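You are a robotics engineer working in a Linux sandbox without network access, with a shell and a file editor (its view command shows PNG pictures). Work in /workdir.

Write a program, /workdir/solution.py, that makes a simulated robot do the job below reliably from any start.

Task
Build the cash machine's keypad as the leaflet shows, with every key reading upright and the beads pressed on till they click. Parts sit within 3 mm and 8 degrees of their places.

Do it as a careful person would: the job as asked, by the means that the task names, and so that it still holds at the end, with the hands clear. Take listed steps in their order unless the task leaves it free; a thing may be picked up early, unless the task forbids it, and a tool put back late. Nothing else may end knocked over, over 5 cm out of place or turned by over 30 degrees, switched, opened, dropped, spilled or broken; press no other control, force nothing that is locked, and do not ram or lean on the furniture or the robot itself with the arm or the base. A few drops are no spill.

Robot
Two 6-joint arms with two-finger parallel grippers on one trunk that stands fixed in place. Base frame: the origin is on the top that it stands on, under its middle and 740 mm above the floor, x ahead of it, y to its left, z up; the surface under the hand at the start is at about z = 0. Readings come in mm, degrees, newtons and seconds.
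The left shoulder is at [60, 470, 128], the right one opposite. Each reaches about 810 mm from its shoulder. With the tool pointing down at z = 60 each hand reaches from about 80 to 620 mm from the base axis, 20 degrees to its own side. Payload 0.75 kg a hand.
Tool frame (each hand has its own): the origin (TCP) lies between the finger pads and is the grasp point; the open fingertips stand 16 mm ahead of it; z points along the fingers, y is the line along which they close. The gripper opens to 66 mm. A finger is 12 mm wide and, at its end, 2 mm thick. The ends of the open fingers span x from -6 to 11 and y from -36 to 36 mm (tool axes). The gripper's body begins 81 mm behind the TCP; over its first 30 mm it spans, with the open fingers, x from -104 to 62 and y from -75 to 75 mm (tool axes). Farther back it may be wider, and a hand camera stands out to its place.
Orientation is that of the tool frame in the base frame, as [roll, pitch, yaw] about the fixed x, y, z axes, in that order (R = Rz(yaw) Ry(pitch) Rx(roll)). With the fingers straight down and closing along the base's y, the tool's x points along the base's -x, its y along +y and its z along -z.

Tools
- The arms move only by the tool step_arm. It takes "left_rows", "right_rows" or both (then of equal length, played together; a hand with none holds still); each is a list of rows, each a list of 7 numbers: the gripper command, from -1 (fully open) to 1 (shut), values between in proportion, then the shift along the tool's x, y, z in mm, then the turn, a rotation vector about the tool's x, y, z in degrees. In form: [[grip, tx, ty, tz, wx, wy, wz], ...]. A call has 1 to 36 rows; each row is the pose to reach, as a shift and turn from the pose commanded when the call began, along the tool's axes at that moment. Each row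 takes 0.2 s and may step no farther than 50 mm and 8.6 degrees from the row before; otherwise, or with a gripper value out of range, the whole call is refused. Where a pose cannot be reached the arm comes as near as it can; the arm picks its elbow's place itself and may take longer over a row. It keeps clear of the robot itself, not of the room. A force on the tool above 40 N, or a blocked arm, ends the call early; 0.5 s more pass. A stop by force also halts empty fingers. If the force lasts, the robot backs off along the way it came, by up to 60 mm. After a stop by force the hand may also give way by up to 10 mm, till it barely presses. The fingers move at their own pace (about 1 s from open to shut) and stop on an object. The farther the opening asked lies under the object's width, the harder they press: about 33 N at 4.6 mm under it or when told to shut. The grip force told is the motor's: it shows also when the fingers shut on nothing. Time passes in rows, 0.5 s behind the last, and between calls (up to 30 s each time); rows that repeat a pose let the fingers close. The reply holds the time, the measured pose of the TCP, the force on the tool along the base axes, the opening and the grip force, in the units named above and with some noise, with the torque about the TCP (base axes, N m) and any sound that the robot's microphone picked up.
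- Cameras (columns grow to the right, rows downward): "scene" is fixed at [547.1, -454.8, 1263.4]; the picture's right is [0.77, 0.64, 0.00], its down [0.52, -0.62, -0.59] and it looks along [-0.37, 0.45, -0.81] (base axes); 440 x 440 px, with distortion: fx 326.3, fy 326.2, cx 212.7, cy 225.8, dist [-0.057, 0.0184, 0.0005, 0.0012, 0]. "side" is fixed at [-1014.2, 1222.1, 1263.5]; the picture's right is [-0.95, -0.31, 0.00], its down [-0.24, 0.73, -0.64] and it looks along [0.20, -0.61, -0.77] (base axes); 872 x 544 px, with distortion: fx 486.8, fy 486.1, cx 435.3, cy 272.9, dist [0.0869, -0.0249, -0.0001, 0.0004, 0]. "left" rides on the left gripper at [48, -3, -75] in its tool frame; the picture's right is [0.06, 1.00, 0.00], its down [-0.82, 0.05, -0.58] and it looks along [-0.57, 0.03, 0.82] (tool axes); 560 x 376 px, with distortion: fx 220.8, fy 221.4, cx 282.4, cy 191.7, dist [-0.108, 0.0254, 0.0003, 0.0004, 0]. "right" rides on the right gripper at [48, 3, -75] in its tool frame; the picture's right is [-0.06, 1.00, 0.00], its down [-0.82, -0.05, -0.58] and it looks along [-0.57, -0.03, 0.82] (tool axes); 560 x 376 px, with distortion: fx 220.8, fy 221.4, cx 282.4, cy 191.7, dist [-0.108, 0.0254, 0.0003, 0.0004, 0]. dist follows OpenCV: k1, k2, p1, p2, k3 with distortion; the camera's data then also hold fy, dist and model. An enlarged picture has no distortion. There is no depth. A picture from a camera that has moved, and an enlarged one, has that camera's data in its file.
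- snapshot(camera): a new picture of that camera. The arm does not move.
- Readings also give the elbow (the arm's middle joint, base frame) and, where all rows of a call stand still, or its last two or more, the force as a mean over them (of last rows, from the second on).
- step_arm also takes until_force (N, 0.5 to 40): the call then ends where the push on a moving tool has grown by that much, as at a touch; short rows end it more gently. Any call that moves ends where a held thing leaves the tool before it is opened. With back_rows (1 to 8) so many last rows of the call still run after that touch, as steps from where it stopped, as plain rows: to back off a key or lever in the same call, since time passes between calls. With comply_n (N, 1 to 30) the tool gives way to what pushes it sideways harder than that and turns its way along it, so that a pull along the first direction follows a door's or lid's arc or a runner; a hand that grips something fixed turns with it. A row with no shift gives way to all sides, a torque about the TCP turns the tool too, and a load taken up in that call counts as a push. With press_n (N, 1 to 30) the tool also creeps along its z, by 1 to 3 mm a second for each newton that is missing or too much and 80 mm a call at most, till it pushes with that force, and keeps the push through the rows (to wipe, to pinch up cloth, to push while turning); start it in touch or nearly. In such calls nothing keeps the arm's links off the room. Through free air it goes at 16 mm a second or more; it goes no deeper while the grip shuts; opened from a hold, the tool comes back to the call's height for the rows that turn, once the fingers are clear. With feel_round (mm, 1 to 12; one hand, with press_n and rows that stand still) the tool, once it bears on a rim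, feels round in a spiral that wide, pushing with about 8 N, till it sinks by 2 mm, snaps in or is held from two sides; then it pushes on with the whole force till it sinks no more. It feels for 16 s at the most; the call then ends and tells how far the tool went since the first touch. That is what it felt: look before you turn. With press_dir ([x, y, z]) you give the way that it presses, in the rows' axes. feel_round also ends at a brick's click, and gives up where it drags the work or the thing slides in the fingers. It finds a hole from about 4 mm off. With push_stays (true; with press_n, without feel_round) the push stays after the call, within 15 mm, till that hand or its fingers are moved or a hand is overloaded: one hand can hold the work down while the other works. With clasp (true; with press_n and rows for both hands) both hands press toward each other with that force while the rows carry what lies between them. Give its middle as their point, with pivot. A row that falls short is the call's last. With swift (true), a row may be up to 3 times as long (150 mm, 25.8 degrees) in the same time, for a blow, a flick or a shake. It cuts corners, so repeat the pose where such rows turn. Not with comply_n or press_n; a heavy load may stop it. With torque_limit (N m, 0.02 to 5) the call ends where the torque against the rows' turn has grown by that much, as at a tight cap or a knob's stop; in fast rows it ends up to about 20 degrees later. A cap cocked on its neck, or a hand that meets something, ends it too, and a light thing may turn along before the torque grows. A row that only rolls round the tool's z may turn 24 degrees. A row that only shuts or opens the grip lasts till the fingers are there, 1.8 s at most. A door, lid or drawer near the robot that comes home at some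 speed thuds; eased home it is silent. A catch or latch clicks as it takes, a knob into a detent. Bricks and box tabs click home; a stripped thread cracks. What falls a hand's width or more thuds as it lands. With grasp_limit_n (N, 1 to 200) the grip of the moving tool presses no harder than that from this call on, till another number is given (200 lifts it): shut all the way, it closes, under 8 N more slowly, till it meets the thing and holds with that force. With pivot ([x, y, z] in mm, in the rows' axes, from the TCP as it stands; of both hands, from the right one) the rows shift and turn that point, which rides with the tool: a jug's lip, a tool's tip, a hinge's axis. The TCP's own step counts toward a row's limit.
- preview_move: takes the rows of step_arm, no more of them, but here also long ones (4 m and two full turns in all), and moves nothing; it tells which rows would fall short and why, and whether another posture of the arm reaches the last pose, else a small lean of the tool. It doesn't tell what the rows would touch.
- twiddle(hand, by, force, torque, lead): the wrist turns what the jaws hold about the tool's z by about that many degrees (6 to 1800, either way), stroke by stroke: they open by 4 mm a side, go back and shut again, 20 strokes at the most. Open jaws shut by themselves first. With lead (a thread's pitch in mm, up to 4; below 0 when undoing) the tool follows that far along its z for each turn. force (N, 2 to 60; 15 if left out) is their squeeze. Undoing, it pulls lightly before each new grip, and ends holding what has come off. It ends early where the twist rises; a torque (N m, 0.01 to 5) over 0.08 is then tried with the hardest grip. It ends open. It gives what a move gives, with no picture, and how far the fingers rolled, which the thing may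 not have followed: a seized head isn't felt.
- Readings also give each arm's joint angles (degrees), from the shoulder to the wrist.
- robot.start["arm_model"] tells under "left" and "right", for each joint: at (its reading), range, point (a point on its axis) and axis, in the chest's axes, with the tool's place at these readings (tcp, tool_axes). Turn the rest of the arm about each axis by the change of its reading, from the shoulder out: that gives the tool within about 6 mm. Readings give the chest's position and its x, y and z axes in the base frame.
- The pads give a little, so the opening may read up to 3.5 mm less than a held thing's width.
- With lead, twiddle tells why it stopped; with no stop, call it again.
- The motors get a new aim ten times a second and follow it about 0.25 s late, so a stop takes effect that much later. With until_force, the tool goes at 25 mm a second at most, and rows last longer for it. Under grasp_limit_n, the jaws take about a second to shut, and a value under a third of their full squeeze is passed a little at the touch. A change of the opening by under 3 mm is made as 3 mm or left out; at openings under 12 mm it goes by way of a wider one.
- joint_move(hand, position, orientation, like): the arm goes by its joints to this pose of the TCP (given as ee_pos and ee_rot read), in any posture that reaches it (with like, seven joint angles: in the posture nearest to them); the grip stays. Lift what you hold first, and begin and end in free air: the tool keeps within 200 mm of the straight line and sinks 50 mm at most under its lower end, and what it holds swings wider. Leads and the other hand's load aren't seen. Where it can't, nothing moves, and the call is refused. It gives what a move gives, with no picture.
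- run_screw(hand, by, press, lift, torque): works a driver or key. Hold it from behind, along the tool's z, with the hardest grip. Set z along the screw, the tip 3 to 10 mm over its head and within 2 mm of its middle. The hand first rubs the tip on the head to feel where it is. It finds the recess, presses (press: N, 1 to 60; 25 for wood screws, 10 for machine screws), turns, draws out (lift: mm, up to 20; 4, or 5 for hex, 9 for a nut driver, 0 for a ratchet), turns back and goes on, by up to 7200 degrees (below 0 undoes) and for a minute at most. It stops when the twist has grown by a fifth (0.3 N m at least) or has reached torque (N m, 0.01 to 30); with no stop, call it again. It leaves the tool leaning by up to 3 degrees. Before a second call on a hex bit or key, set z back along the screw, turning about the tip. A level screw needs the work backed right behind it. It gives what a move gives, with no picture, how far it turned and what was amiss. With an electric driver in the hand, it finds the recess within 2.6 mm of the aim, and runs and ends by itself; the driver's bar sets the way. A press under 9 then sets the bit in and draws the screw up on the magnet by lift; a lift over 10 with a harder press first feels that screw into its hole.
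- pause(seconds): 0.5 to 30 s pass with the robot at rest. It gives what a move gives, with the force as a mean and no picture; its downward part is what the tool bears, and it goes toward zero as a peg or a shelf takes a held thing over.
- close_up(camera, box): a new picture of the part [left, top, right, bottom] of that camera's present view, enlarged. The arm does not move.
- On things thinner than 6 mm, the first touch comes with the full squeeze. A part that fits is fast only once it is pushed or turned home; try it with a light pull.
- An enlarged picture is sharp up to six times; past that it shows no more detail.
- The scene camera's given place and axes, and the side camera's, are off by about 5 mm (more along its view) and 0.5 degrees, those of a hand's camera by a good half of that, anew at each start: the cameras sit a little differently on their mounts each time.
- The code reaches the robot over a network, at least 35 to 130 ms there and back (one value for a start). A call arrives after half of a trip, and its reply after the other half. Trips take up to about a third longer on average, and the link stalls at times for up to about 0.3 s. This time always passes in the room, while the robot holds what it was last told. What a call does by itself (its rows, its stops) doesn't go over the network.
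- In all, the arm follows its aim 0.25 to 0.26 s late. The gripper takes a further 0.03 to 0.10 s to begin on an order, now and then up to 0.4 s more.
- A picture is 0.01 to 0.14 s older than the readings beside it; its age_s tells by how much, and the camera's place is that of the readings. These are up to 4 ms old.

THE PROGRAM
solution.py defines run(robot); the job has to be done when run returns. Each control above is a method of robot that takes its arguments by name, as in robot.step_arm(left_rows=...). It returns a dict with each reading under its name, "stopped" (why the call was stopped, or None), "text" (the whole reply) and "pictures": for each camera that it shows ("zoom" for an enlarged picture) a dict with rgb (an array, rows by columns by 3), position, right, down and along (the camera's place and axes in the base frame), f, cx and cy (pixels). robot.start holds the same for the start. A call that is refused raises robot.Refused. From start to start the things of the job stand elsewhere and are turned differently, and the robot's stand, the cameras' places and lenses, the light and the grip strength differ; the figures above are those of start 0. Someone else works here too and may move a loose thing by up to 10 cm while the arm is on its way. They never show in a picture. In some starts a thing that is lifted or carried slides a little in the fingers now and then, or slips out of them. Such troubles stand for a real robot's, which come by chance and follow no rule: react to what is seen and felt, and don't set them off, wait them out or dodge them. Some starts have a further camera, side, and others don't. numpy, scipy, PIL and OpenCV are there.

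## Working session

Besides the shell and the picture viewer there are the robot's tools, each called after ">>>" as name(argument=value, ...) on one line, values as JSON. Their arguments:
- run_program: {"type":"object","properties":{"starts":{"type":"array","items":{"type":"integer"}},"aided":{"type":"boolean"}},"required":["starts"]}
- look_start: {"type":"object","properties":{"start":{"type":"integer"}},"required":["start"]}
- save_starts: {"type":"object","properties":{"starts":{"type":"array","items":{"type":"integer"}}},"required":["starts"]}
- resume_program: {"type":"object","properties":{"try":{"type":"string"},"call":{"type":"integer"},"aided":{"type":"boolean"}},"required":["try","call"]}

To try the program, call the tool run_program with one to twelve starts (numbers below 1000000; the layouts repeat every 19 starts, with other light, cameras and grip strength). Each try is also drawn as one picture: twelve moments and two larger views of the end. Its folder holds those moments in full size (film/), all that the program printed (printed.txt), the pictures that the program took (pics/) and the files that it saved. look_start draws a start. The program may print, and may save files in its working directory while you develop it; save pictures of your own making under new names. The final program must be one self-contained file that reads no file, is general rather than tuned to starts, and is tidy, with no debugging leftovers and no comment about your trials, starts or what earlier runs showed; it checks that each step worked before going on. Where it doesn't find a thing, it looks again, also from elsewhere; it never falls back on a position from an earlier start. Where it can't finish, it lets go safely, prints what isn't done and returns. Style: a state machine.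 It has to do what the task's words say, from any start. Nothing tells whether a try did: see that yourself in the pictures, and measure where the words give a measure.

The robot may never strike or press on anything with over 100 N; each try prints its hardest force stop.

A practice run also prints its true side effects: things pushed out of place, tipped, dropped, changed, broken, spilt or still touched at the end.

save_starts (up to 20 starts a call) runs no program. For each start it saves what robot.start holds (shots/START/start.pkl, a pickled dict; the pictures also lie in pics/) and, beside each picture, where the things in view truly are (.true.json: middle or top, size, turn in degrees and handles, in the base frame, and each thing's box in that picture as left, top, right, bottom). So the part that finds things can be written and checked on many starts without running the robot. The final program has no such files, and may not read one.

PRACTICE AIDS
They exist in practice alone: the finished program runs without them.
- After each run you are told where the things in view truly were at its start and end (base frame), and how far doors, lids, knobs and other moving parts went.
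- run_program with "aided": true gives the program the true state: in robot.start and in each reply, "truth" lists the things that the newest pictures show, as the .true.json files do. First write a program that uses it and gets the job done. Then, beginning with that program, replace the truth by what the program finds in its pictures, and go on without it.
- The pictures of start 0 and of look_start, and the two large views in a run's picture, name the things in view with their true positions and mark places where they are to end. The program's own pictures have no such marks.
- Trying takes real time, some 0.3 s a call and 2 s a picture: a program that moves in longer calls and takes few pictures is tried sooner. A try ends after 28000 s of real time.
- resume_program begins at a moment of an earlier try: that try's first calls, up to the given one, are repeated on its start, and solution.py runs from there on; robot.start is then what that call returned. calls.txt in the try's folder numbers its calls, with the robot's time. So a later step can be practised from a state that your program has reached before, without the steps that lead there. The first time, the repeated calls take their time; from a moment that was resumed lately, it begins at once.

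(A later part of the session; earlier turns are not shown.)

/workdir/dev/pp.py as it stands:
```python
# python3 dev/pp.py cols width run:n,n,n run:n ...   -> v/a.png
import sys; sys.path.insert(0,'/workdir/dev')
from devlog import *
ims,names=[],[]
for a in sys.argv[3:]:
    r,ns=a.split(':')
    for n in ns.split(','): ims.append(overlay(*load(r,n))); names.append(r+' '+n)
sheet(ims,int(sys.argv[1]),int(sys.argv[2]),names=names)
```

```bash
cd /workdir; cat src/g_find.py
```

```text
# ---------------------------------------------------------------- finding parts in pictures

PEN_INSET = {"key": 1.75, "cancel": 1.4, "confirm": 1.4}
PLATE_HALF, PLATE_TOP = 9.1, 6.5
BORE = 3.2
SIDE_STEPS = np.array([np.r_[0, 0, 0, 4 * way] for way in (X, -X, Y, -Y)])
RESTING = (0.02, 0.02, 5, 4, 4, 0.02)
PATCH = 11.5 - np.stack(np.meshgrid(np.arange(24), np.arange(24), indexing="ij"), -1)
PATCH_CELL = {"key": (0.8, 0.8), "cancel": (0.5, 1.0), "confirm": (0.5, 1.0)}
# The writing on the keys, as 24 rows of 24 bits.
GLYPHS = {
    "1": "0000000000400000e00001e00007e0000ee0001cc00038c00070c00000c00000c00001c0"
         "000180000180000180000180000300000300000300000300000200000000000000000000",
    "2": "000f80001fe00018f00000300000380000380000300000700000700001e00003c0000f80"
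         "001e0000780000f00001c00003f80001ffc0001fe0000000000000000000000000000000",
    "3": "000000000e00003fe0003ff00000700000700000700000700000f00007e0000fc00003c0"
         "0000e000006000006000806001c0e000e0c000f380007f80003e00000000000000000000",
    "4": "00c00000c00001c00001c00001c00001c00001c70001870001870001830001c30001ff00"
         "00ff00007f00000300000300000300000300000300000300000000000000000000000000",
    "5": "00000000ffc000ffc001c3c001c00001c00001c00000f80000fe00000f800003800001c0"
         "0000c00000c00001c00001c001c18001ff8000ff00003e00000000000000000000000000",
    "6": "000180000300000600000e00000c00001800003800003000007000007f0000ff8000e180"
         "00c0c000c0c000c1c000e180007f80007f00001c00000000000000000000019f8001f000",
    "7": "000000000000007000007c00000f00000380000180000180001f00000fe0000360000300"
         "000300000600000600000600000600000600000600000400000000000000000000000000",
    "8": "003e0000ff8000c18000c0c000c0c000e180007380003f00001e00007e0000e70000c380"
         "01818001818001018001818001c38000ff00003c00000000000000000000000000000000",
    "9": "000000003f00007f8000e18000c18000c18000c18000c300006300007f00003f00000300"
         "00030000030000018000038000038000018000038000010000000000000001ff8001f900",
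    "cancel": "00000000000000000000000000000000000438000478000440000440000443b9b443bbf4"
              "42aa5442aa7442aa6442aa447baabe73abb2208100000000000000000000000000000000",
    "confirm": "00000000000000000000000000000000000000040030060070020040000042ef5647effe"
               "45e3aa45022a45062a45062a77062a220208000000000000000000000000000000000000",
}


def outline(view, frame, solids, spacing=1.5):
    """Edges of the silhouette that a body of convex solids shows to a view."""
    hulls, rims = [], []
    for solid in solids:
        uv = view.project(apply(frame, solid)).astype(np.float32)
        order = cv2.convexHull(uv, returnPoints=False).ravel()
        corners = solid[np.r_[order, order[0]]]
        sides = np.diff(corners, axis=0)
        marks = np.r_[0, np.cumsum(np.linalg.norm(sides, axis=1))]
        ticks = np.arange(spacing / 2, marks[-1], spacing)
        side = np.searchsorted(marks, ticks) - 1
        points = corners[side] + unit(sides[side]) * (ticks - marks[side])[:, None]
        hulls.append(uv[order])
        rims.append(Edges(points, unit(points - solid.mean(0)), unit(sides[side]), np.full(len(ticks), STEP)))
    if len(solids) == 1:
        return rims[0]
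    outer = [[cv2.pointPolygonTest(hull, point, True) < -0.3 for point in view.project(apply(frame, rim.points)).tolist()]
             for rim, hull in zip(rims, hulls[::-1])]
    return rims[0][np.array(outer[0])] + rims[1][np.array(outer[1])]


def part_edges(kind, sunk=0.0):
    """The function that gives the edges which a view shows of a kind of part, whose foot may be sunk in a hole."""
    half = HALF[kind]
    if kind == "switch":
        marks = circle(9 * Z, 6, STEP) + rectangle(PLATE_TOP * Z, (PLATE_HALF,) * 2, FALL, 1, 1.5)
    elif kind == "stick":
        marks = rectangle(TONGUE_MIDDLE + Z, TONGUE_HALF[:2], STEP, 8, 3)
    elif kind in PEN_INSET:
        marks = rectangle(half[2] * Z, half[:2] - PEN_INSET[kind], LINE, 2.5, 1.5)

    def visible(view, frame):
        sight = unit(apply(inverse(frame), view.eye))
        edges = outline(view, frame, SOLIDS[kind])
        edges = edges[edges.points[:, 2] > sunk - half[2] - 0.01]
        if kind == "bead":
            return edges + circle(math.copysign(half[2], sight[2]) * Z, BORE, RISE)
        return edges + marks if sight[2] > 0.3 else edges

    return frame_edges if kind == "frame" else visible


def quadrangles(view, point, radius):
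    """Corners of the smooth four-sided patches that a view shows near a point."""
    scale, middle = view.scale(point), view.project(point)
    sigma = max(1.0, 0.2 * scale)
    smooth = blur(view.log, sigma)
    slope = np.hypot(cv2.Sobel(smooth, -1, 1, 0), cv2.Sobel(smooth, -1, 0, 1)).max(-1) * sigma / 3.2
    found = []
    for threshold in (0.05, 0.09, 0.16, 0.28):
        count, labels, stats, centres = cv2.connectedComponentsWithStats((slope < threshold).astype(np.uint8), connectivity=4)
        for label in range(1, count):
            if not 60 < stats[label, 4] / scale ** 2 < 2200 or norm(centres[label] - middle) > radius * scale:
                continue
            rim = cv2.findContours((labels == label).astype(np.uint8), cv2.RETR_EXTERNAL, cv2.CHAIN_APPROX_NONE)[0][0]
            corners = four_corners(rim)
            if corners is not None and all(np.abs(corners.mean(0) - other.mean(0)).max() > scale or abs(
                    cv2.contourArea(corners) / cv2.contourArea(other) - 1) > 0.12 for other in found):
                found.append(corners)
    return found


def four_corners(contour):
    """Corners of a contour that is a quadrangle with rounded corners, counterclockwise in the picture."""
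    hull = cv2.convexHull(contour, clockwise=True)[:, 0].astype(np.float32)
    area = cv2.contourArea(hull)
    if len(hull) < 4 or cv2.contourArea(contour) < 0.6 * area:
        return None
    first, second = np.unravel_index(np.linalg.norm(hull[:, None] - hull, axis=-1).argmax(), (len(hull),) * 2)
    aside = (hull - hull[first]) @ ((hull[second] - hull[first])[::-1] * (1, -1))
    tips = sorted({first, second, aside.argmax(), aside.argmin()})
    if len(tips) < 4:
        return None
    lines = []
    for start, end in zip(tips, tips[1:] + [tips[0] + len(hull)]):
        chain = hull[np.arange(start, end + 1) % len(hull)]
        marks = np.r_[0, np.cumsum(np.linalg.norm(np.diff(chain, axis=0), axis=1))]
        ends = [[np.interp(share * marks[-1], marks, values) for values in chain.T] + [1] for share in (0.22, 0.78)]
        lines.append(np.cross(*ends))
    corners = np.cross(lines, np.roll(lines, 1, 0))
    if np.abs(corners[:, 2]).min() < 1e-6:
        return None
    corners = (corners[:, :2] / corners[:, 2:]).astype(np.float32)
    return corners if cv2.isContourConvex(corners) and 0.97 < cv2.contourArea(corners) / area < 1.13 else None


def face_poses(view, corners, half):
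    """Poses of a level rectangle, seen from above, that has these corners in a view."""
    rays = np.ascontiguousarray(view.rays(corners)[:, :2])
    model = np.array([(1, 1, 0), (-1, 1, 0), (-1, -1, 0), (1, -1, 0)], float) * (*half, 0)
    for start in range(1 if half[0] == half[1] else 2):
        _, turns, places, errors = cv2.solvePnPGeneric(model, np.roll(rays, start, 0), np.eye(3), None, flags=cv2.SOLVEPNP_IPPE)
        for vector, place, error in zip(turns, places, errors.ravel()):
            if error * place[2, 0] < min(0.6, 0.12 + 2.5 * errors.min() * place[2, 0]):
                yield view.camera @ pose(place.ravel(), cv2.Rodrigues(vector)[0])


def face_patch(view, frame, kind):
    """The middle of a key's face, straightened, as the share of light that ink takes away."""
    points = apply(frame, np.dstack([PATCH * PATCH_CELL[kind], np.full(PATCH.shape[:2], HALF[kind][2])]))
    patch = lookup(blur(view.grey, max(0.5, 0.25 * view.scale(frame[:3, 3]))), view.project(points))
    return cv2.morphologyEx(patch, cv2.MORPH_BLACKHAT, disc(3))


def glyph(name):
    bits = np.unpackbits(np.frombuffer(bytes.fromhex(GLYPHS[name]), np.uint8))
    return bits.reshape(PATCH.shape[:2]).astype(np.float32)


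def read_face(view, frame, kind):
    """How well the writing on a face matches a key's, that key's name, and its pose with the writing upright."""
    patch = cv2.copyMakeBorder(blur(face_patch(view, frame, kind), 0.6), 1, 1, 1, 1, cv2.BORDER_CONSTANT)
    readings = [(float(cv2.matchTemplate(np.rot90(patch, -quarters).copy(), blur(glyph(name), 0.7), cv2.TM_CCOEFF_NORMED).max()),
                 name, quarters)
                for name in GLYPHS if kind_of(name) == kind for quarters in range(0, 4, 1 if kind == "key" else 2)]
    score, name, quarters = max(readings)
    return score, name, frame @ flat(0, 0, 0, 90 * quarters)


def keys_in(view, point, radius):
    """The keys near a point whose faces a view shows, the clearest first."""
    found = []
    for corners in quadrangles(view, point, radius):
        for kind, inset in PEN_INSET.items():
            for face in face_poses(view, corners, HALF[kind][:2] - inset - 0.7):
                frame = face @ pose(-Z * HALF[kind][2])
                if abs(frame[2, 3] - point[2]) < 25:
                    fit = fit_edges([view], frame, part_edges(kind), (8, 8, 8, 5, 5, 5), (1.2, 0.8, 0.5))
                    score, name, frame = read_face(view, fit.pose, kind)
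                    if fit.support > 0.55 and score > (0.75 if kind == "key" else 0.6):
                        found.append((score + fit.support, Part(kind, frame, name)))
    keys = []
    for _, key in sorted(found, key=lambda entry: -entry[0]):
        if all(key.name != other.name and angle(key.place - view.eye, other.place - view.eye) > 4 for other in keys):
            keys.append(key)
    return keys


def resting_axes(kind):
    """Attitudes in which a part may lie on the bench."""
    def spun(axes, period, step=15):
        return [turn(Z * yaw) @ axes for yaw in range(0, period, step)]

    if kind == "bead":
        return [np.eye(3)] + spun(turn(X * 90), 180, 30)
    if kind == "switch":
        leaning = [turn(way * 24) @ axes for way in (X, -X, Y, -Y) for axes in spun(np.eye(3), 90)]
        return spun(np.eye(3), 90) + spun(turn(X * 90), 360) + leaning
    if kind == "stick":
        return [axes for tilt in (0 * X, 15 * Y, -13 * Y, 90 * X, -90 * X, 180 * X) for axes in spun(turn(tilt), 360, 8)]
    lying = spun(turn(X * 90), 180, 12)
    return lying + (spun(np.eye(3), 90) if kind == "key" else spun(turn(Y * 90), 180, 12) + spun(np.eye(3), 180))


WARM, RED, BLACK, PLAIN = range(4)


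def painted(kind, frame, eye):
    """Convex pieces of a part with their colours, those at the back first."""
    sight = apply(inverse(frame), eye)
    if kind == "switch":
        body, button = (SOLIDS[kind][0], BLACK), (SOLIDS[kind][1], RED)
        plate = CORNERS * (PLATE_HALF, PLATE_HALF, 0) + PLATE_TOP * Z, PLAIN
        return [body, plate, button] if sight[2] > 6 else [button, body]
    return [(solid, RED if kind == "bead" else WARM) for solid in SOLIDS[kind]]


def paints(view, point):
    """Masks of card, red and dark in a view, as they show near a point."""
    colours = view.colours
    card = morph(colours.warm & ~colours.red | colours.lime, cv2.MORPH_CLOSE, 1.2 * view.scale(point))
    around = view.cover(point + CORNERS * (40, 40, 0)) & ~view.hidden
    usual = np.percentile(colours.light[around], 65) if around.any() else 0
    dark = (colours.light < usual * np.where(colours.mat, 0.38, 0.68)) & ~card & ~colours.red
    return np.dstack([card, colours.red, dark]).astype(np.float32)


def colour_match(view, kind, frame):
    """The share of a part's silhouette that has the colours it should have."""
    masks, labels = paints(view, frame[:3, 3]), np.full(view.shape, PLAIN)
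    for solid, colour in painted(kind, frame, view.eye):
        labels[view.cover(apply(frame, solid))] = colour
    shares = [masks[shown, colour].mean() for colour in (WARM, RED, BLACK)
              if (shown := (labels == colour) & ~view.hidden).sum() > 20]
    return float(max(shares, default=0.0))


def is_bare_mat(view, kind, frame):
    """Whether a view shows the mat, whose ruling can pass for edges, where a part should be."""
    shown = view.cover(*(apply(frame, solid) for solid in SOLIDS[kind])) & ~view.hidden
    return kind != "frame" and view.colours.mat[shown].sum() > 0.4 * shown.sum()


def shape_guesses(kind, views, point, reach, grounds):
    """Resting poses near a point, with how well their silhouettes match the views' colours; the best first."""
    cell, half = (1.5, 48) if kind == "stick" else (1.0, 26 + int(HALF[kind][0]))
    cells = int(reach / cell)
    ticks = np.arange(-half - cells, half + cells + 1) * cell
    level = point + np.dstack([*np.meshgrid(ticks, ticks, indexing="ij"), np.zeros((len(ticks),) * 2)])
    maps = [np.where(view.free(uv)[..., None], lookup(paints(view, point), uv), np.float32(0.3))
            for view in views for uv in [view.project(level)]]
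    middle = np.concatenate(SOLIDS[kind]).mean(0)
    guesses = []
    for axes, ground in itertools.product(resting_axes(kind), grounds):
        frame = pose((*(point - axes @ middle)[:2], ground - lowest(kind, pose(axes=axes))), axes)
        score = np.zeros((2 * cells + 1,) * 2)
        for view, masks in zip(views, maps):
            labels = np.full((2 * half + 1,) * 2, 255, np.uint8)
            for solid, colour in painted(kind, frame, view.eye):
                rays = apply(frame, solid) - view.eye
                spots = (view.eye + rays * (point[2] - view.eye[2]) / rays[:, 2:] - point)[:, 1::-1] / cell + half
                cv2.fillConvexPoly(labels, cv2.convexHull(np.round(8 * spots).astype(np.int32)), colour, shift=3)
            band = morph(labels < 255, cv2.MORPH_DILATE, 3) & (labels == 255) | (labels == PLAIN)
            shown = [colour for colour in (WARM, RED, BLACK) if (labels == colour).any()]
            for colour in shown:
                pattern = (labels == colour) / (labels == colour).sum() - band / band.sum()
                score += cv2.matchTemplate(masks[..., colour], pattern.astype(np.float32), cv2.TM_CCORR) / len(shown)
        best = np.unravel_index(np.argmax(score), score.shape)
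        guesses.append((float(score.max()) / len(views), shifted(frame, (*(np.array(best) - cells) * cell, 0))))
    return sorted(guesses, key=lambda guess: -guess[0])


def fit_shape(kind, views, point, reach, grounds):
    """The best fit of a kind of part to the views near a point, and how convincing it is, from 0 to 1."""
    options = []
    for score, frame in shape_guesses(kind, views, point, reach, grounds)[:12]:
        if score > 0.4:
            fit = fit_edges(views, frame, part_edges(kind), (6, 6, 8, 3, 3, 1.5), (2.5, 1.5, 1.0, 0.6))
            options.append((score * fit.support, fit))
    return max(options, key=lambda option: option[0], default=(0.0, None))


def refit(views, kind, frame, prior, starts=SIDE_STEPS, sunk=0.0):
    """Fit of a part that should be close to a pose, tried from several starts, or None if the views do not show it."""
    best = best_fit(views, frame, part_edges(kind, sunk), prior, (3, 2, 1.2, 0.8, 0.5), starts, 0.85)
    log('   refit', kind, best.support, best.seen, colour_match(views[-1], kind, best.pose), step_to(best.pose, frame))  #dbg
    show(views[-1], kind, best.pose)  #dbg
    return best if best.support > 0.55 and best.seen > 0.3 and not is_bare_mat(views[-1], kind, best.pose) else None


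def stick_ends(view, frame):
    edges = part_edges("stick")(view, frame)
    return edges[np.abs(edges.points[:, 0] + 45) > 29]


def fit_stick(views, frame):
    """Of the stick's poses that have the tongue or the block much where a given one has it, the fit whose ends match best."""
    turns = [(TONGUE_MIDDLE, way * 180) for way in (0 * X, X, Y, Z)] + [(0 * X, X * roll) for roll in (90, -90, 180)]
    fits = []
    for (pivot, vector), shift in itertools.product(turns, (0, -8, 8, -16, 16)):
        rival = frame @ pose(pivot + shift * X, turn(vector)) @ pose(-pivot)
        fit = fit_edges(views, rival, part_edges("stick"), (6, 6, 6, 5, 5, 5), (4, 2.5, 1.5, 1.0, 0.6))
        fit.support *= fit_edges(views, fit.pose, stick_ends, (0.3,) * 6, (0.6,)).support
        fits.append(fit)
    log('   stick', [round(float(max(f.support for f in fits[k:k + 5])), 2) for k in range(0, 35, 5)])  #dbg
    return max(fits, key=lambda fit: fit.support)


def levelled(frame):
    """A pose, turned the least that makes one of its axes point straight up or down."""
    up = frame[:3, np.abs(frame[2, :3]).argmax()]
    up = up * np.sign(up[2])
    return pose(frame[:3, 3], turn(unit(np.cross(up, Z)) * angle(up, Z)) @ frame[:3, :3])


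def lowest(kind, frame):
    return apply(frame, np.concatenate(SOLIDS[kind]))[:, 2].min()


def at_rest(views, kind, frame, levels):
    """A fitted pose, made exactly level and set on a ground if it nearly is so, or if the views agree better with that."""
    if kind == "bead":
        side = unit(np.cross(Z, frame[:3, 2]) + 1e-6 * Y)
        frame = pose(frame[:3, 3], np.c_[np.cross(side, frame[:3, 2]), side, frame[:3, 2]])
    level = levelled(frame)
    tilt = norm(step_to(level, frame))
    if tilt > 15:
        return frame
    edges_of, sight = part_edges(kind), frame[:3, 3] - views[-1].eye
    options = [(fit_edges(views, frame, edges_of, (0.02,) * 6, (0.6,)).support, frame)]
    for drop in np.subtract(levels, lowest(kind, level)):
        fit = best_fit(views, shifted(level, sight * drop / sight[2]), edges_of, RESTING, (1.5, 1.0, 0.6), SIDE_STEPS / 2, 0.85)
        options.append((fit.support + (abs(drop) < 3 and tilt < (12 if kind == "bead" else 6)), fit.pose))
    return max(options, key=lambda option: option[0])[1]


def is_level(kind, frame):
    return np.abs(frame[2, :3]).max() > 0.99999 or kind == "bead" and abs(frame[2, 2]) < 0.005


def fit_lying(views, kind, frame, levels):
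    """The pose of a loose part that should be close to a given one, or None. One that lay level likely still does."""
    fit = refit(views, kind, frame, RESTING) if is_level(kind, frame) else None
    if fit is None or fit.support < 0.8:
        free = refit(views, kind, frame, (3, 3, 5, 4, 4, 1.5))
        if free and (fit is None or free.support > fit.support + 0.08):
            fit = free
    if fit is None or fit.support < 0.9 and kind != "frame" and colour_match(views[-1], kind, fit.pose) < 0.5:
        return None
    return fit.pose if kind == "bead" or is_level(kind, fit.pose) else at_rest(views, kind, fit.pose, levels)


def narrow_end(views, frame):
    """How clearly the views from a bead's side show its narrow face at the top end of a pose (below 0: at the other end)."""
    def misfit(view, end):
        edges_of = part_edges("bead")
        end = fit_edges([view], end, edges_of, (6, 6, 8, 2, 2, 2), (1.2, 0.8, 0.5)).pose
        _, miss, found, in_sight = find_edges(view, end, edges_of(view, end), 0.8)
        return math.sqrt(np.where(found & in_sight, np.minimum(miss ** 2, 0.16), 0.16).mean())

    return sum(misfit(view, frame @ OVER) - misfit(view, frame) for view in views
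               if abs(unit(view.eye - frame[:3, 3]) @ frame[:3, 2]) < 0.55)
```

```bash
cd /workdir; python3 dev/pp.py 3 500 037_start813:5,6,7,11,12,13; cat dev/rv.py; cat dev/ck.py; ls runs/037_start813/ck | head -50 | tr '\n' ' '; ls runs/037_start813/pics | sed -n 1,10p; cat dev/devlog.py | head -70
```

```text
import sys,json; sys.path.insert(0,'/workdir/dev')
from core import *
from PIL import Image
np.set_printoptions(precision=2,suppress=True,linewidth=170)
def pic(run,name):
    f='/workdir/runs/%s/pics/%s'%(run,name)
    p=json.load(open(f+'.json')); p['rgb']=np.array(Image.open(f+'.png').convert('RGB')); return p
def pair(run,n,side,opening=40):
    "whole and zoom views of a real run, registered by the mat up to whole cells"
    p,z=pic(run,'%03d_%s'%(n,side)),pic(run,'%03d_zoom'%(n+1))
    given=camera_pose(p); w=View(p,given)
    mount=pose((47.7,3.1*(1 if side=='right' else -1),-81.3),Rotation.from_euler('xyz',(-35.1,0,93.45 if side=='right' else 86.55),degrees=True).as_matrix())
    w.hidden=finger_mask(w,mount,opening,3)
    g=grid_pose(w)
    if g:
        cam=g[0].copy(); cam[:2,3]+=np.round((given[:2,3]-cam[:2,3])/10)*10; w.camera=cam
    v=View(z,w.camera@inverse(given)@camera_pose(z)); v.hidden=finger_mask(v,mount,opening,3)
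    return [w,v],bool(g)
import sys,pickle,gzip; sys.path.insert(0,'/workdir/dev')
from core import *
class Mock:
    class Refused(Exception): pass
    def preview_move(s,**k): return {'text':'all rows fine'}
def ck(run,call):
    job,state,_=pickle.load(gzip.open('/workdir/runs/%s/ck/%d.pkl'%(run,call)))
    __import__('patch').attach(job,Mock())
    return job,state
np.set_printoptions(precision=1,suppress=True,linewidth=170)
1039.pkl 145.pkl 204.pkl 218.pkl 222.pkl 232.pkl 366.pkl 381.pkl 392.pkl 394.pkl 4.pkl 523.pkl 652.pkl 781.pkl 910.pkl 000_left.json
000_left.png
000_right.json
000_right.png
000_scene.json
000_scene.png
000_side.json
000_side.png
002_left.json
002_left.png
import numpy as np,cv2,pickle,os,time,gzip
class D: on=False; f=None; calls=0; t=0; pic=0; n=0
def fmt(a):
    if isinstance(a,np.ndarray): return '['+' '.join('%.1f'%v for v in a.ravel())+']'
    return '%.2f'%a if isinstance(a,(float,np.floating)) else str(a)
def log(*a):
    if D.f: print(*map(fmt,a),file=D.f,flush=True)
def show(view,kind=None,frame=None):
    if not D.f: return
    D.n+=1; os.makedirs('dbg',exist_ok=True)
    jpg=cv2.imencode('.jpg',view.rgb.astype(np.uint8)[...,::-1],[cv2.IMWRITE_JPEG_QUALITY,96,cv2.IMWRITE_JPEG_SAMPLING_FACTOR,cv2.IMWRITE_JPEG_SAMPLING_FACTOR_444])[1]
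    pickle.dump((jpg,view.focal,view.centre,view.lens,view.camera,cv2.imencode('.png',view.hidden.astype(np.uint8))[1],kind,frame),open('dbg/%03d.pkl'%D.n,'wb'))
    log('      pic',D.n,'call',D.calls)
def load(run,n):
    import core
    jpg,f,c,lens,cam,hid,kind,frame=pickle.load(open('/workdir/runs/%s/dbg/%03d.pkl'%(run,int(n)),'rb'))
    v=core.View(dict(rgb=cv2.imdecode(jpg,1)[...,::-1],f=f[0],fy=f[1],cx=c[0]+.5,cy=c[1]+.5,dist=lens),cam); v.hidden=cv2.imdecode(hid,0)>0
    return v,kind,frame
def overlay(view,kind,frame,e=None):
    import core
    im=view.rgb.astype(np.uint8).copy()
    if kind:
        e=e or (core.base_edges if kind=='base' else core.part_edges(kind))(view,frame)
        for u in view.project(core.apply(frame,e.points)):
            if np.abs(u).max()<3000: cv2.circle(im,(int(u[0]*16),int(u[1]*16)),16,(0,60,255),-1,cv2.LINE_AA,4)
    return im
def sheet(ims,cols,width,out='/workdir/v/a.png',names=None):
    ims=[cv2.resize(np.ascontiguousarray(i),(width,width*i.shape[0]//i.shape[1]),interpolation=cv2.INTER_AREA) for i in ims]
    for i,n in zip(ims,names or []): cv2.putText(i,str(n),(3,12),0,0.4,(255,255,0),1,cv2.LINE_AA)
    h=max(i.shape[0] for i in ims); S=np.zeros((h*-(-len(ims)//cols),width*cols,3),np.uint8)
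    for k,i in enumerate(ims): S[k//cols*h:k//cols*h+i.shape[0],k%cols*width:(k%cols+1)*width]=i
    cv2.imwrite(out,S[...,::-1])
class Wrap:
    def __init__(s,r): s.r=r; s.start=r.start; s.Refused=r.Refused
    def __getattr__(s,n):
        def f(**k):
            D.calls+=1; r=getattr(s.r,n)(**k); D.t=r.get('time',D.t)
            if r.get('stopped'): log('   STOPPED',r['stopped'])
            snd=[l for l in r['text'].split('\n') if 'sound' in l.lower() or 'heard' in l.lower()]
            if snd: log('   SOUND',snd)
            if n=='step_arm':
                odd=[l for l in r['text'].split('\n') if not l.startswith(('left','right','time','chest','heard'))]
                if odd: log('   TEXT',odd)
            return r
        return f
    def __getstate__(s): return {'x':1}
    def __setstate__(s,d): pass
def checkpoint(job,state):
    if not D.f: return
    log('==',state.name,job.step,'call',D.calls,'t',round(D.t),'cpu',round(time.process_time()))
    os.makedirs('ck',exist_ok=True)
    with gzip.open('ck/%d.pkl'%D.calls,'wb',1) as f: pickle.dump((job,state,D.calls),f)
```

View /workdir/v/a.png

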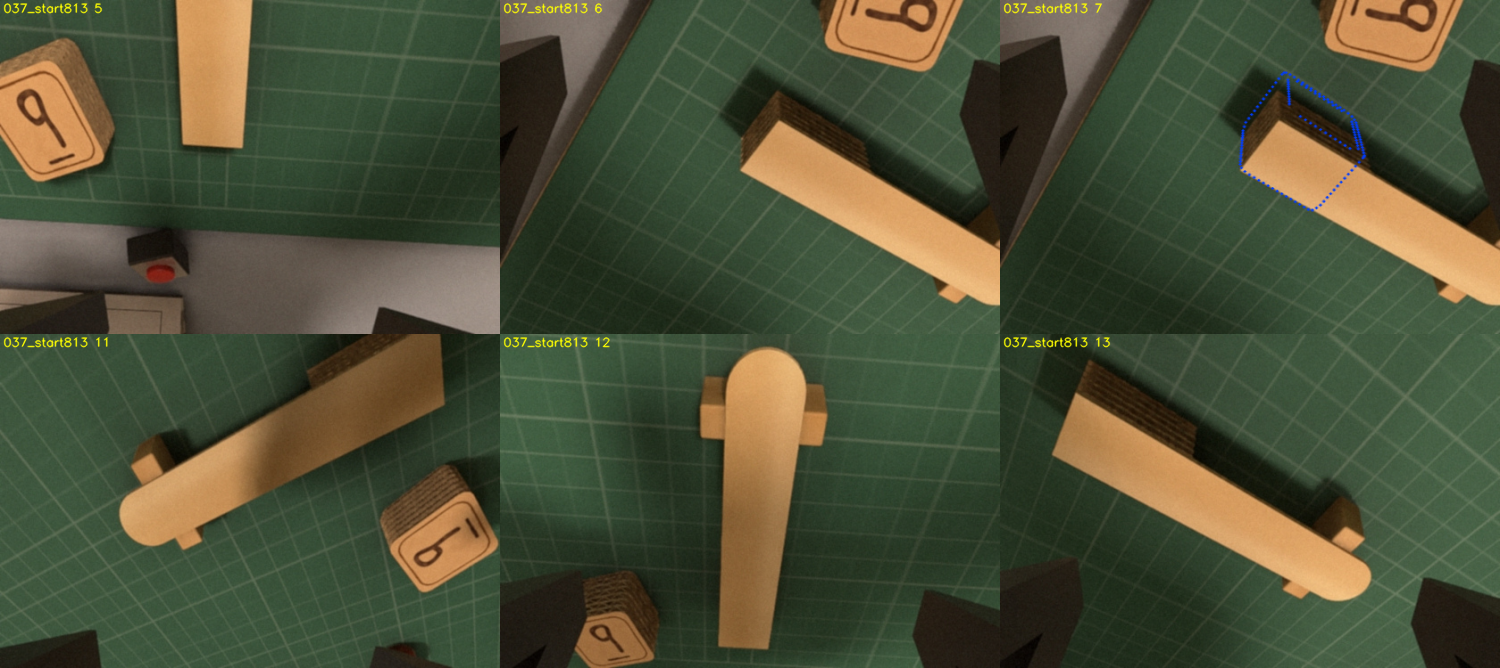

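```bash
cd /workdir; cat src/f_parts.py; ls runs/037_start813/pics | grep png | sed -n 40,70p | tr '\n' ' '; sed -n 74,84p runs/037_start813/calls.txt | cut -c1-120
```

```text
# ---------------------------------------------------------------- the kit (as drawn in the leaflet)

HALF = {"key": (13, 13, 10.5), "cancel": (20, 15, 10.5), "confirm": (26, 15, 10.5), "switch": (10, 10, 6),
        "stick": (15, 9, 7.5), "bead": (8.5, 8.5, 7.5), "frame": (76, 102, 3)}
HALF = {kind: np.array(half, float) for kind, half in HALF.items()}
CORNERS = np.array(list(itertools.product((-1, 1), repeat=3)), float)
TONGUE_MIDDLE, TONGUE_HALF = np.array([-33.5, 0, 8.5]), np.array([48.5, 9, 1])
BASE_TOP = 32.0
FRAME_RACK, FRAME_THICKNESS = 20.0, 6.0
POCKET_MIDDLE, POCKET_HALF = np.array([0, -55.0, 0]), np.array([57.8, 26.9])
POCKET_DEPTH, RECESS_DEPTH = 15.0, 3.0
PEGS = np.array([(62.0, 91, 0), (-62, 91, 0), (0, -92, 0)])
PEG_HEIGHT = 17.0
PLAY = 0.6
KEY_PITCH = 38.0
KEY_SEATS = {str(n + 1): np.array([KEY_PITCH * (1 - n // 3), 66 - KEY_PITCH * (n % 3), 0]) for n in range(9)}
KEY_SEATS.update(confirm=np.array([-25.0, -56, 0]), cancel=np.array([31.0, -56, 0]))
RECESSES = {"switch": np.array([-32.0, -56, -POCKET_DEPTH]), "stick": np.array([32.0, -56, -POCKET_DEPTH])}
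ORDER = ["switch", "stick", "frame", "bead 1", "bead 2", "bead 3", *KEY_SEATS]


def kind_of(name):
    return "key" if name.isdigit() else name.split()[0]


def seat_of(name):
    """Pose of a seated part in the base's frame."""
    kind = kind_of(name)
    if kind == "bead":
        floor = PEGS[int(name[-1]) - 1] + Z * FRAME_THICKNESS
    elif name in RECESSES:
        floor = RECESSES[name] - Z * RECESS_DEPTH
    else:
        floor = KEY_SEATS.get(name, 0 * Z)
    return pose(floor + Z * HALF[kind][2])


def ring(radius, height, count=12):
    return circle(Z * height, radius, LINE, count).points


def rounded(half, radius, height):
    """A level rectangle with rounded corners."""
    return np.array([(*(corner[:2] * (half[:2] - radius + radius * np.array([math.cos(t), math.sin(t)]))), height)
                     for corner in CORNERS[::2] for t in np.radians([0, 45, 90])])


def block(half, radius, chamfer, rise):
    """A block with rounded corners whose lower edges are taken off."""
    return np.concatenate([rounded(half, radius, half[2]), rounded(half, radius, rise - half[2]),
                           rounded(half - chamfer, max(radius - chamfer, 0.1), -half[2])])


SOLIDS = {kind: [block(HALF[kind], 3.0, 0.8, 2.5)] for kind in ("key", "cancel", "confirm")}
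SOLIDS["frame"] = [block(HALF["frame"], 3.0, 0.0, 1.0)]
SOLIDS["switch"] = [block(HALF["switch"], 0.8, 0.7, 0.8), np.r_[ring(6, 6), ring(6, 9)]]
SOLIDS["stick"] = [CORNERS * HALF["stick"], TONGUE_MIDDLE + np.concatenate(
    [rounded(TONGUE_HALF, radius, height)[part] for radius, part in ((8.9, np.s_[:6]), (0.1, np.s_[6:])) for height in (-1, 1)])]
SOLIDS["bead"] = [np.concatenate([ring(r, z, 24) for r, z in ((5.55, 7.5), (8.45, 4.5), (8.45, -5.4), (6.9, -7.5))])]
BASE_SOLID = CORNERS * (76, 102, 12) - Z * 12
OVER = pose(axes=turn(X * 180))


@dataclass(eq=False)
class Part:
    """A piece of the kit. Its pose is that of the middle of its block, with z up and x ahead when it is seated."""
    kind: str
    pose: np.ndarray
    name: str = None
    seated: bool = False

    @property
    def place(self):
        return self.pose[:3, 3]

    def solids(self, frame=None):
        return [apply(self.pose if frame is None else frame, solid) for solid in SOLIDS[self.kind]]


def base_edges(view=None, frame=None):
    return rectangle(0 * Z, (76, 102), FALL, 10, 3) + rectangle(POCKET_MIDDLE, POCKET_HALF, RISE, 3)


@functools.cache
def frame_marks():
    edges = rectangle(3 * Z, HALF["frame"][:2], FALL, 10, 3)
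    for name, seat in KEY_SEATS.items():
        edges += rectangle(seat + 3 * Z, HALF[kind_of(name)][:2] + PLAY, RISE, 4, 3)
        if name.isdigit():
            edges += rectangle(seat + 3 * Z, (15, 15), LINE, 4, 3)
    return edges


def frame_edges(view=None, frame=None):
    return frame_marks()
084_zoom.png 086_left.png 087_zoom.png 089_left.png 090_zoom.png 093_left.png 094_zoom.png 098_left.png 099_zoom.png 1001_right.png 1003_right.png 1005_right.png 1007_right.png 1009_right.png 1011_right.png 1014_left.png 1015_zoom.png 1018_left.png 1019_zoom.png 1023_left.png 1024_zoom.png 1026_left.png 1027_zoom.png 102_left.png 1030_left.png 1031_zoom.png 1034_left.png 1035_zoom.png 1038_left.png 1039_zoom.png 103_zoom.png 74 99.4 s snapshot
75 99.6 s close_up
76 102.9 s step_arm
77 103.0 s snapshot
78 103.2 s close_up
79 108.2 s step_arm
80 109.6 s step_arm
81 109.8 s snapshot
82 110.0 s close_up
83 116.1 s step_arm
84 116.2 s snapshot
```

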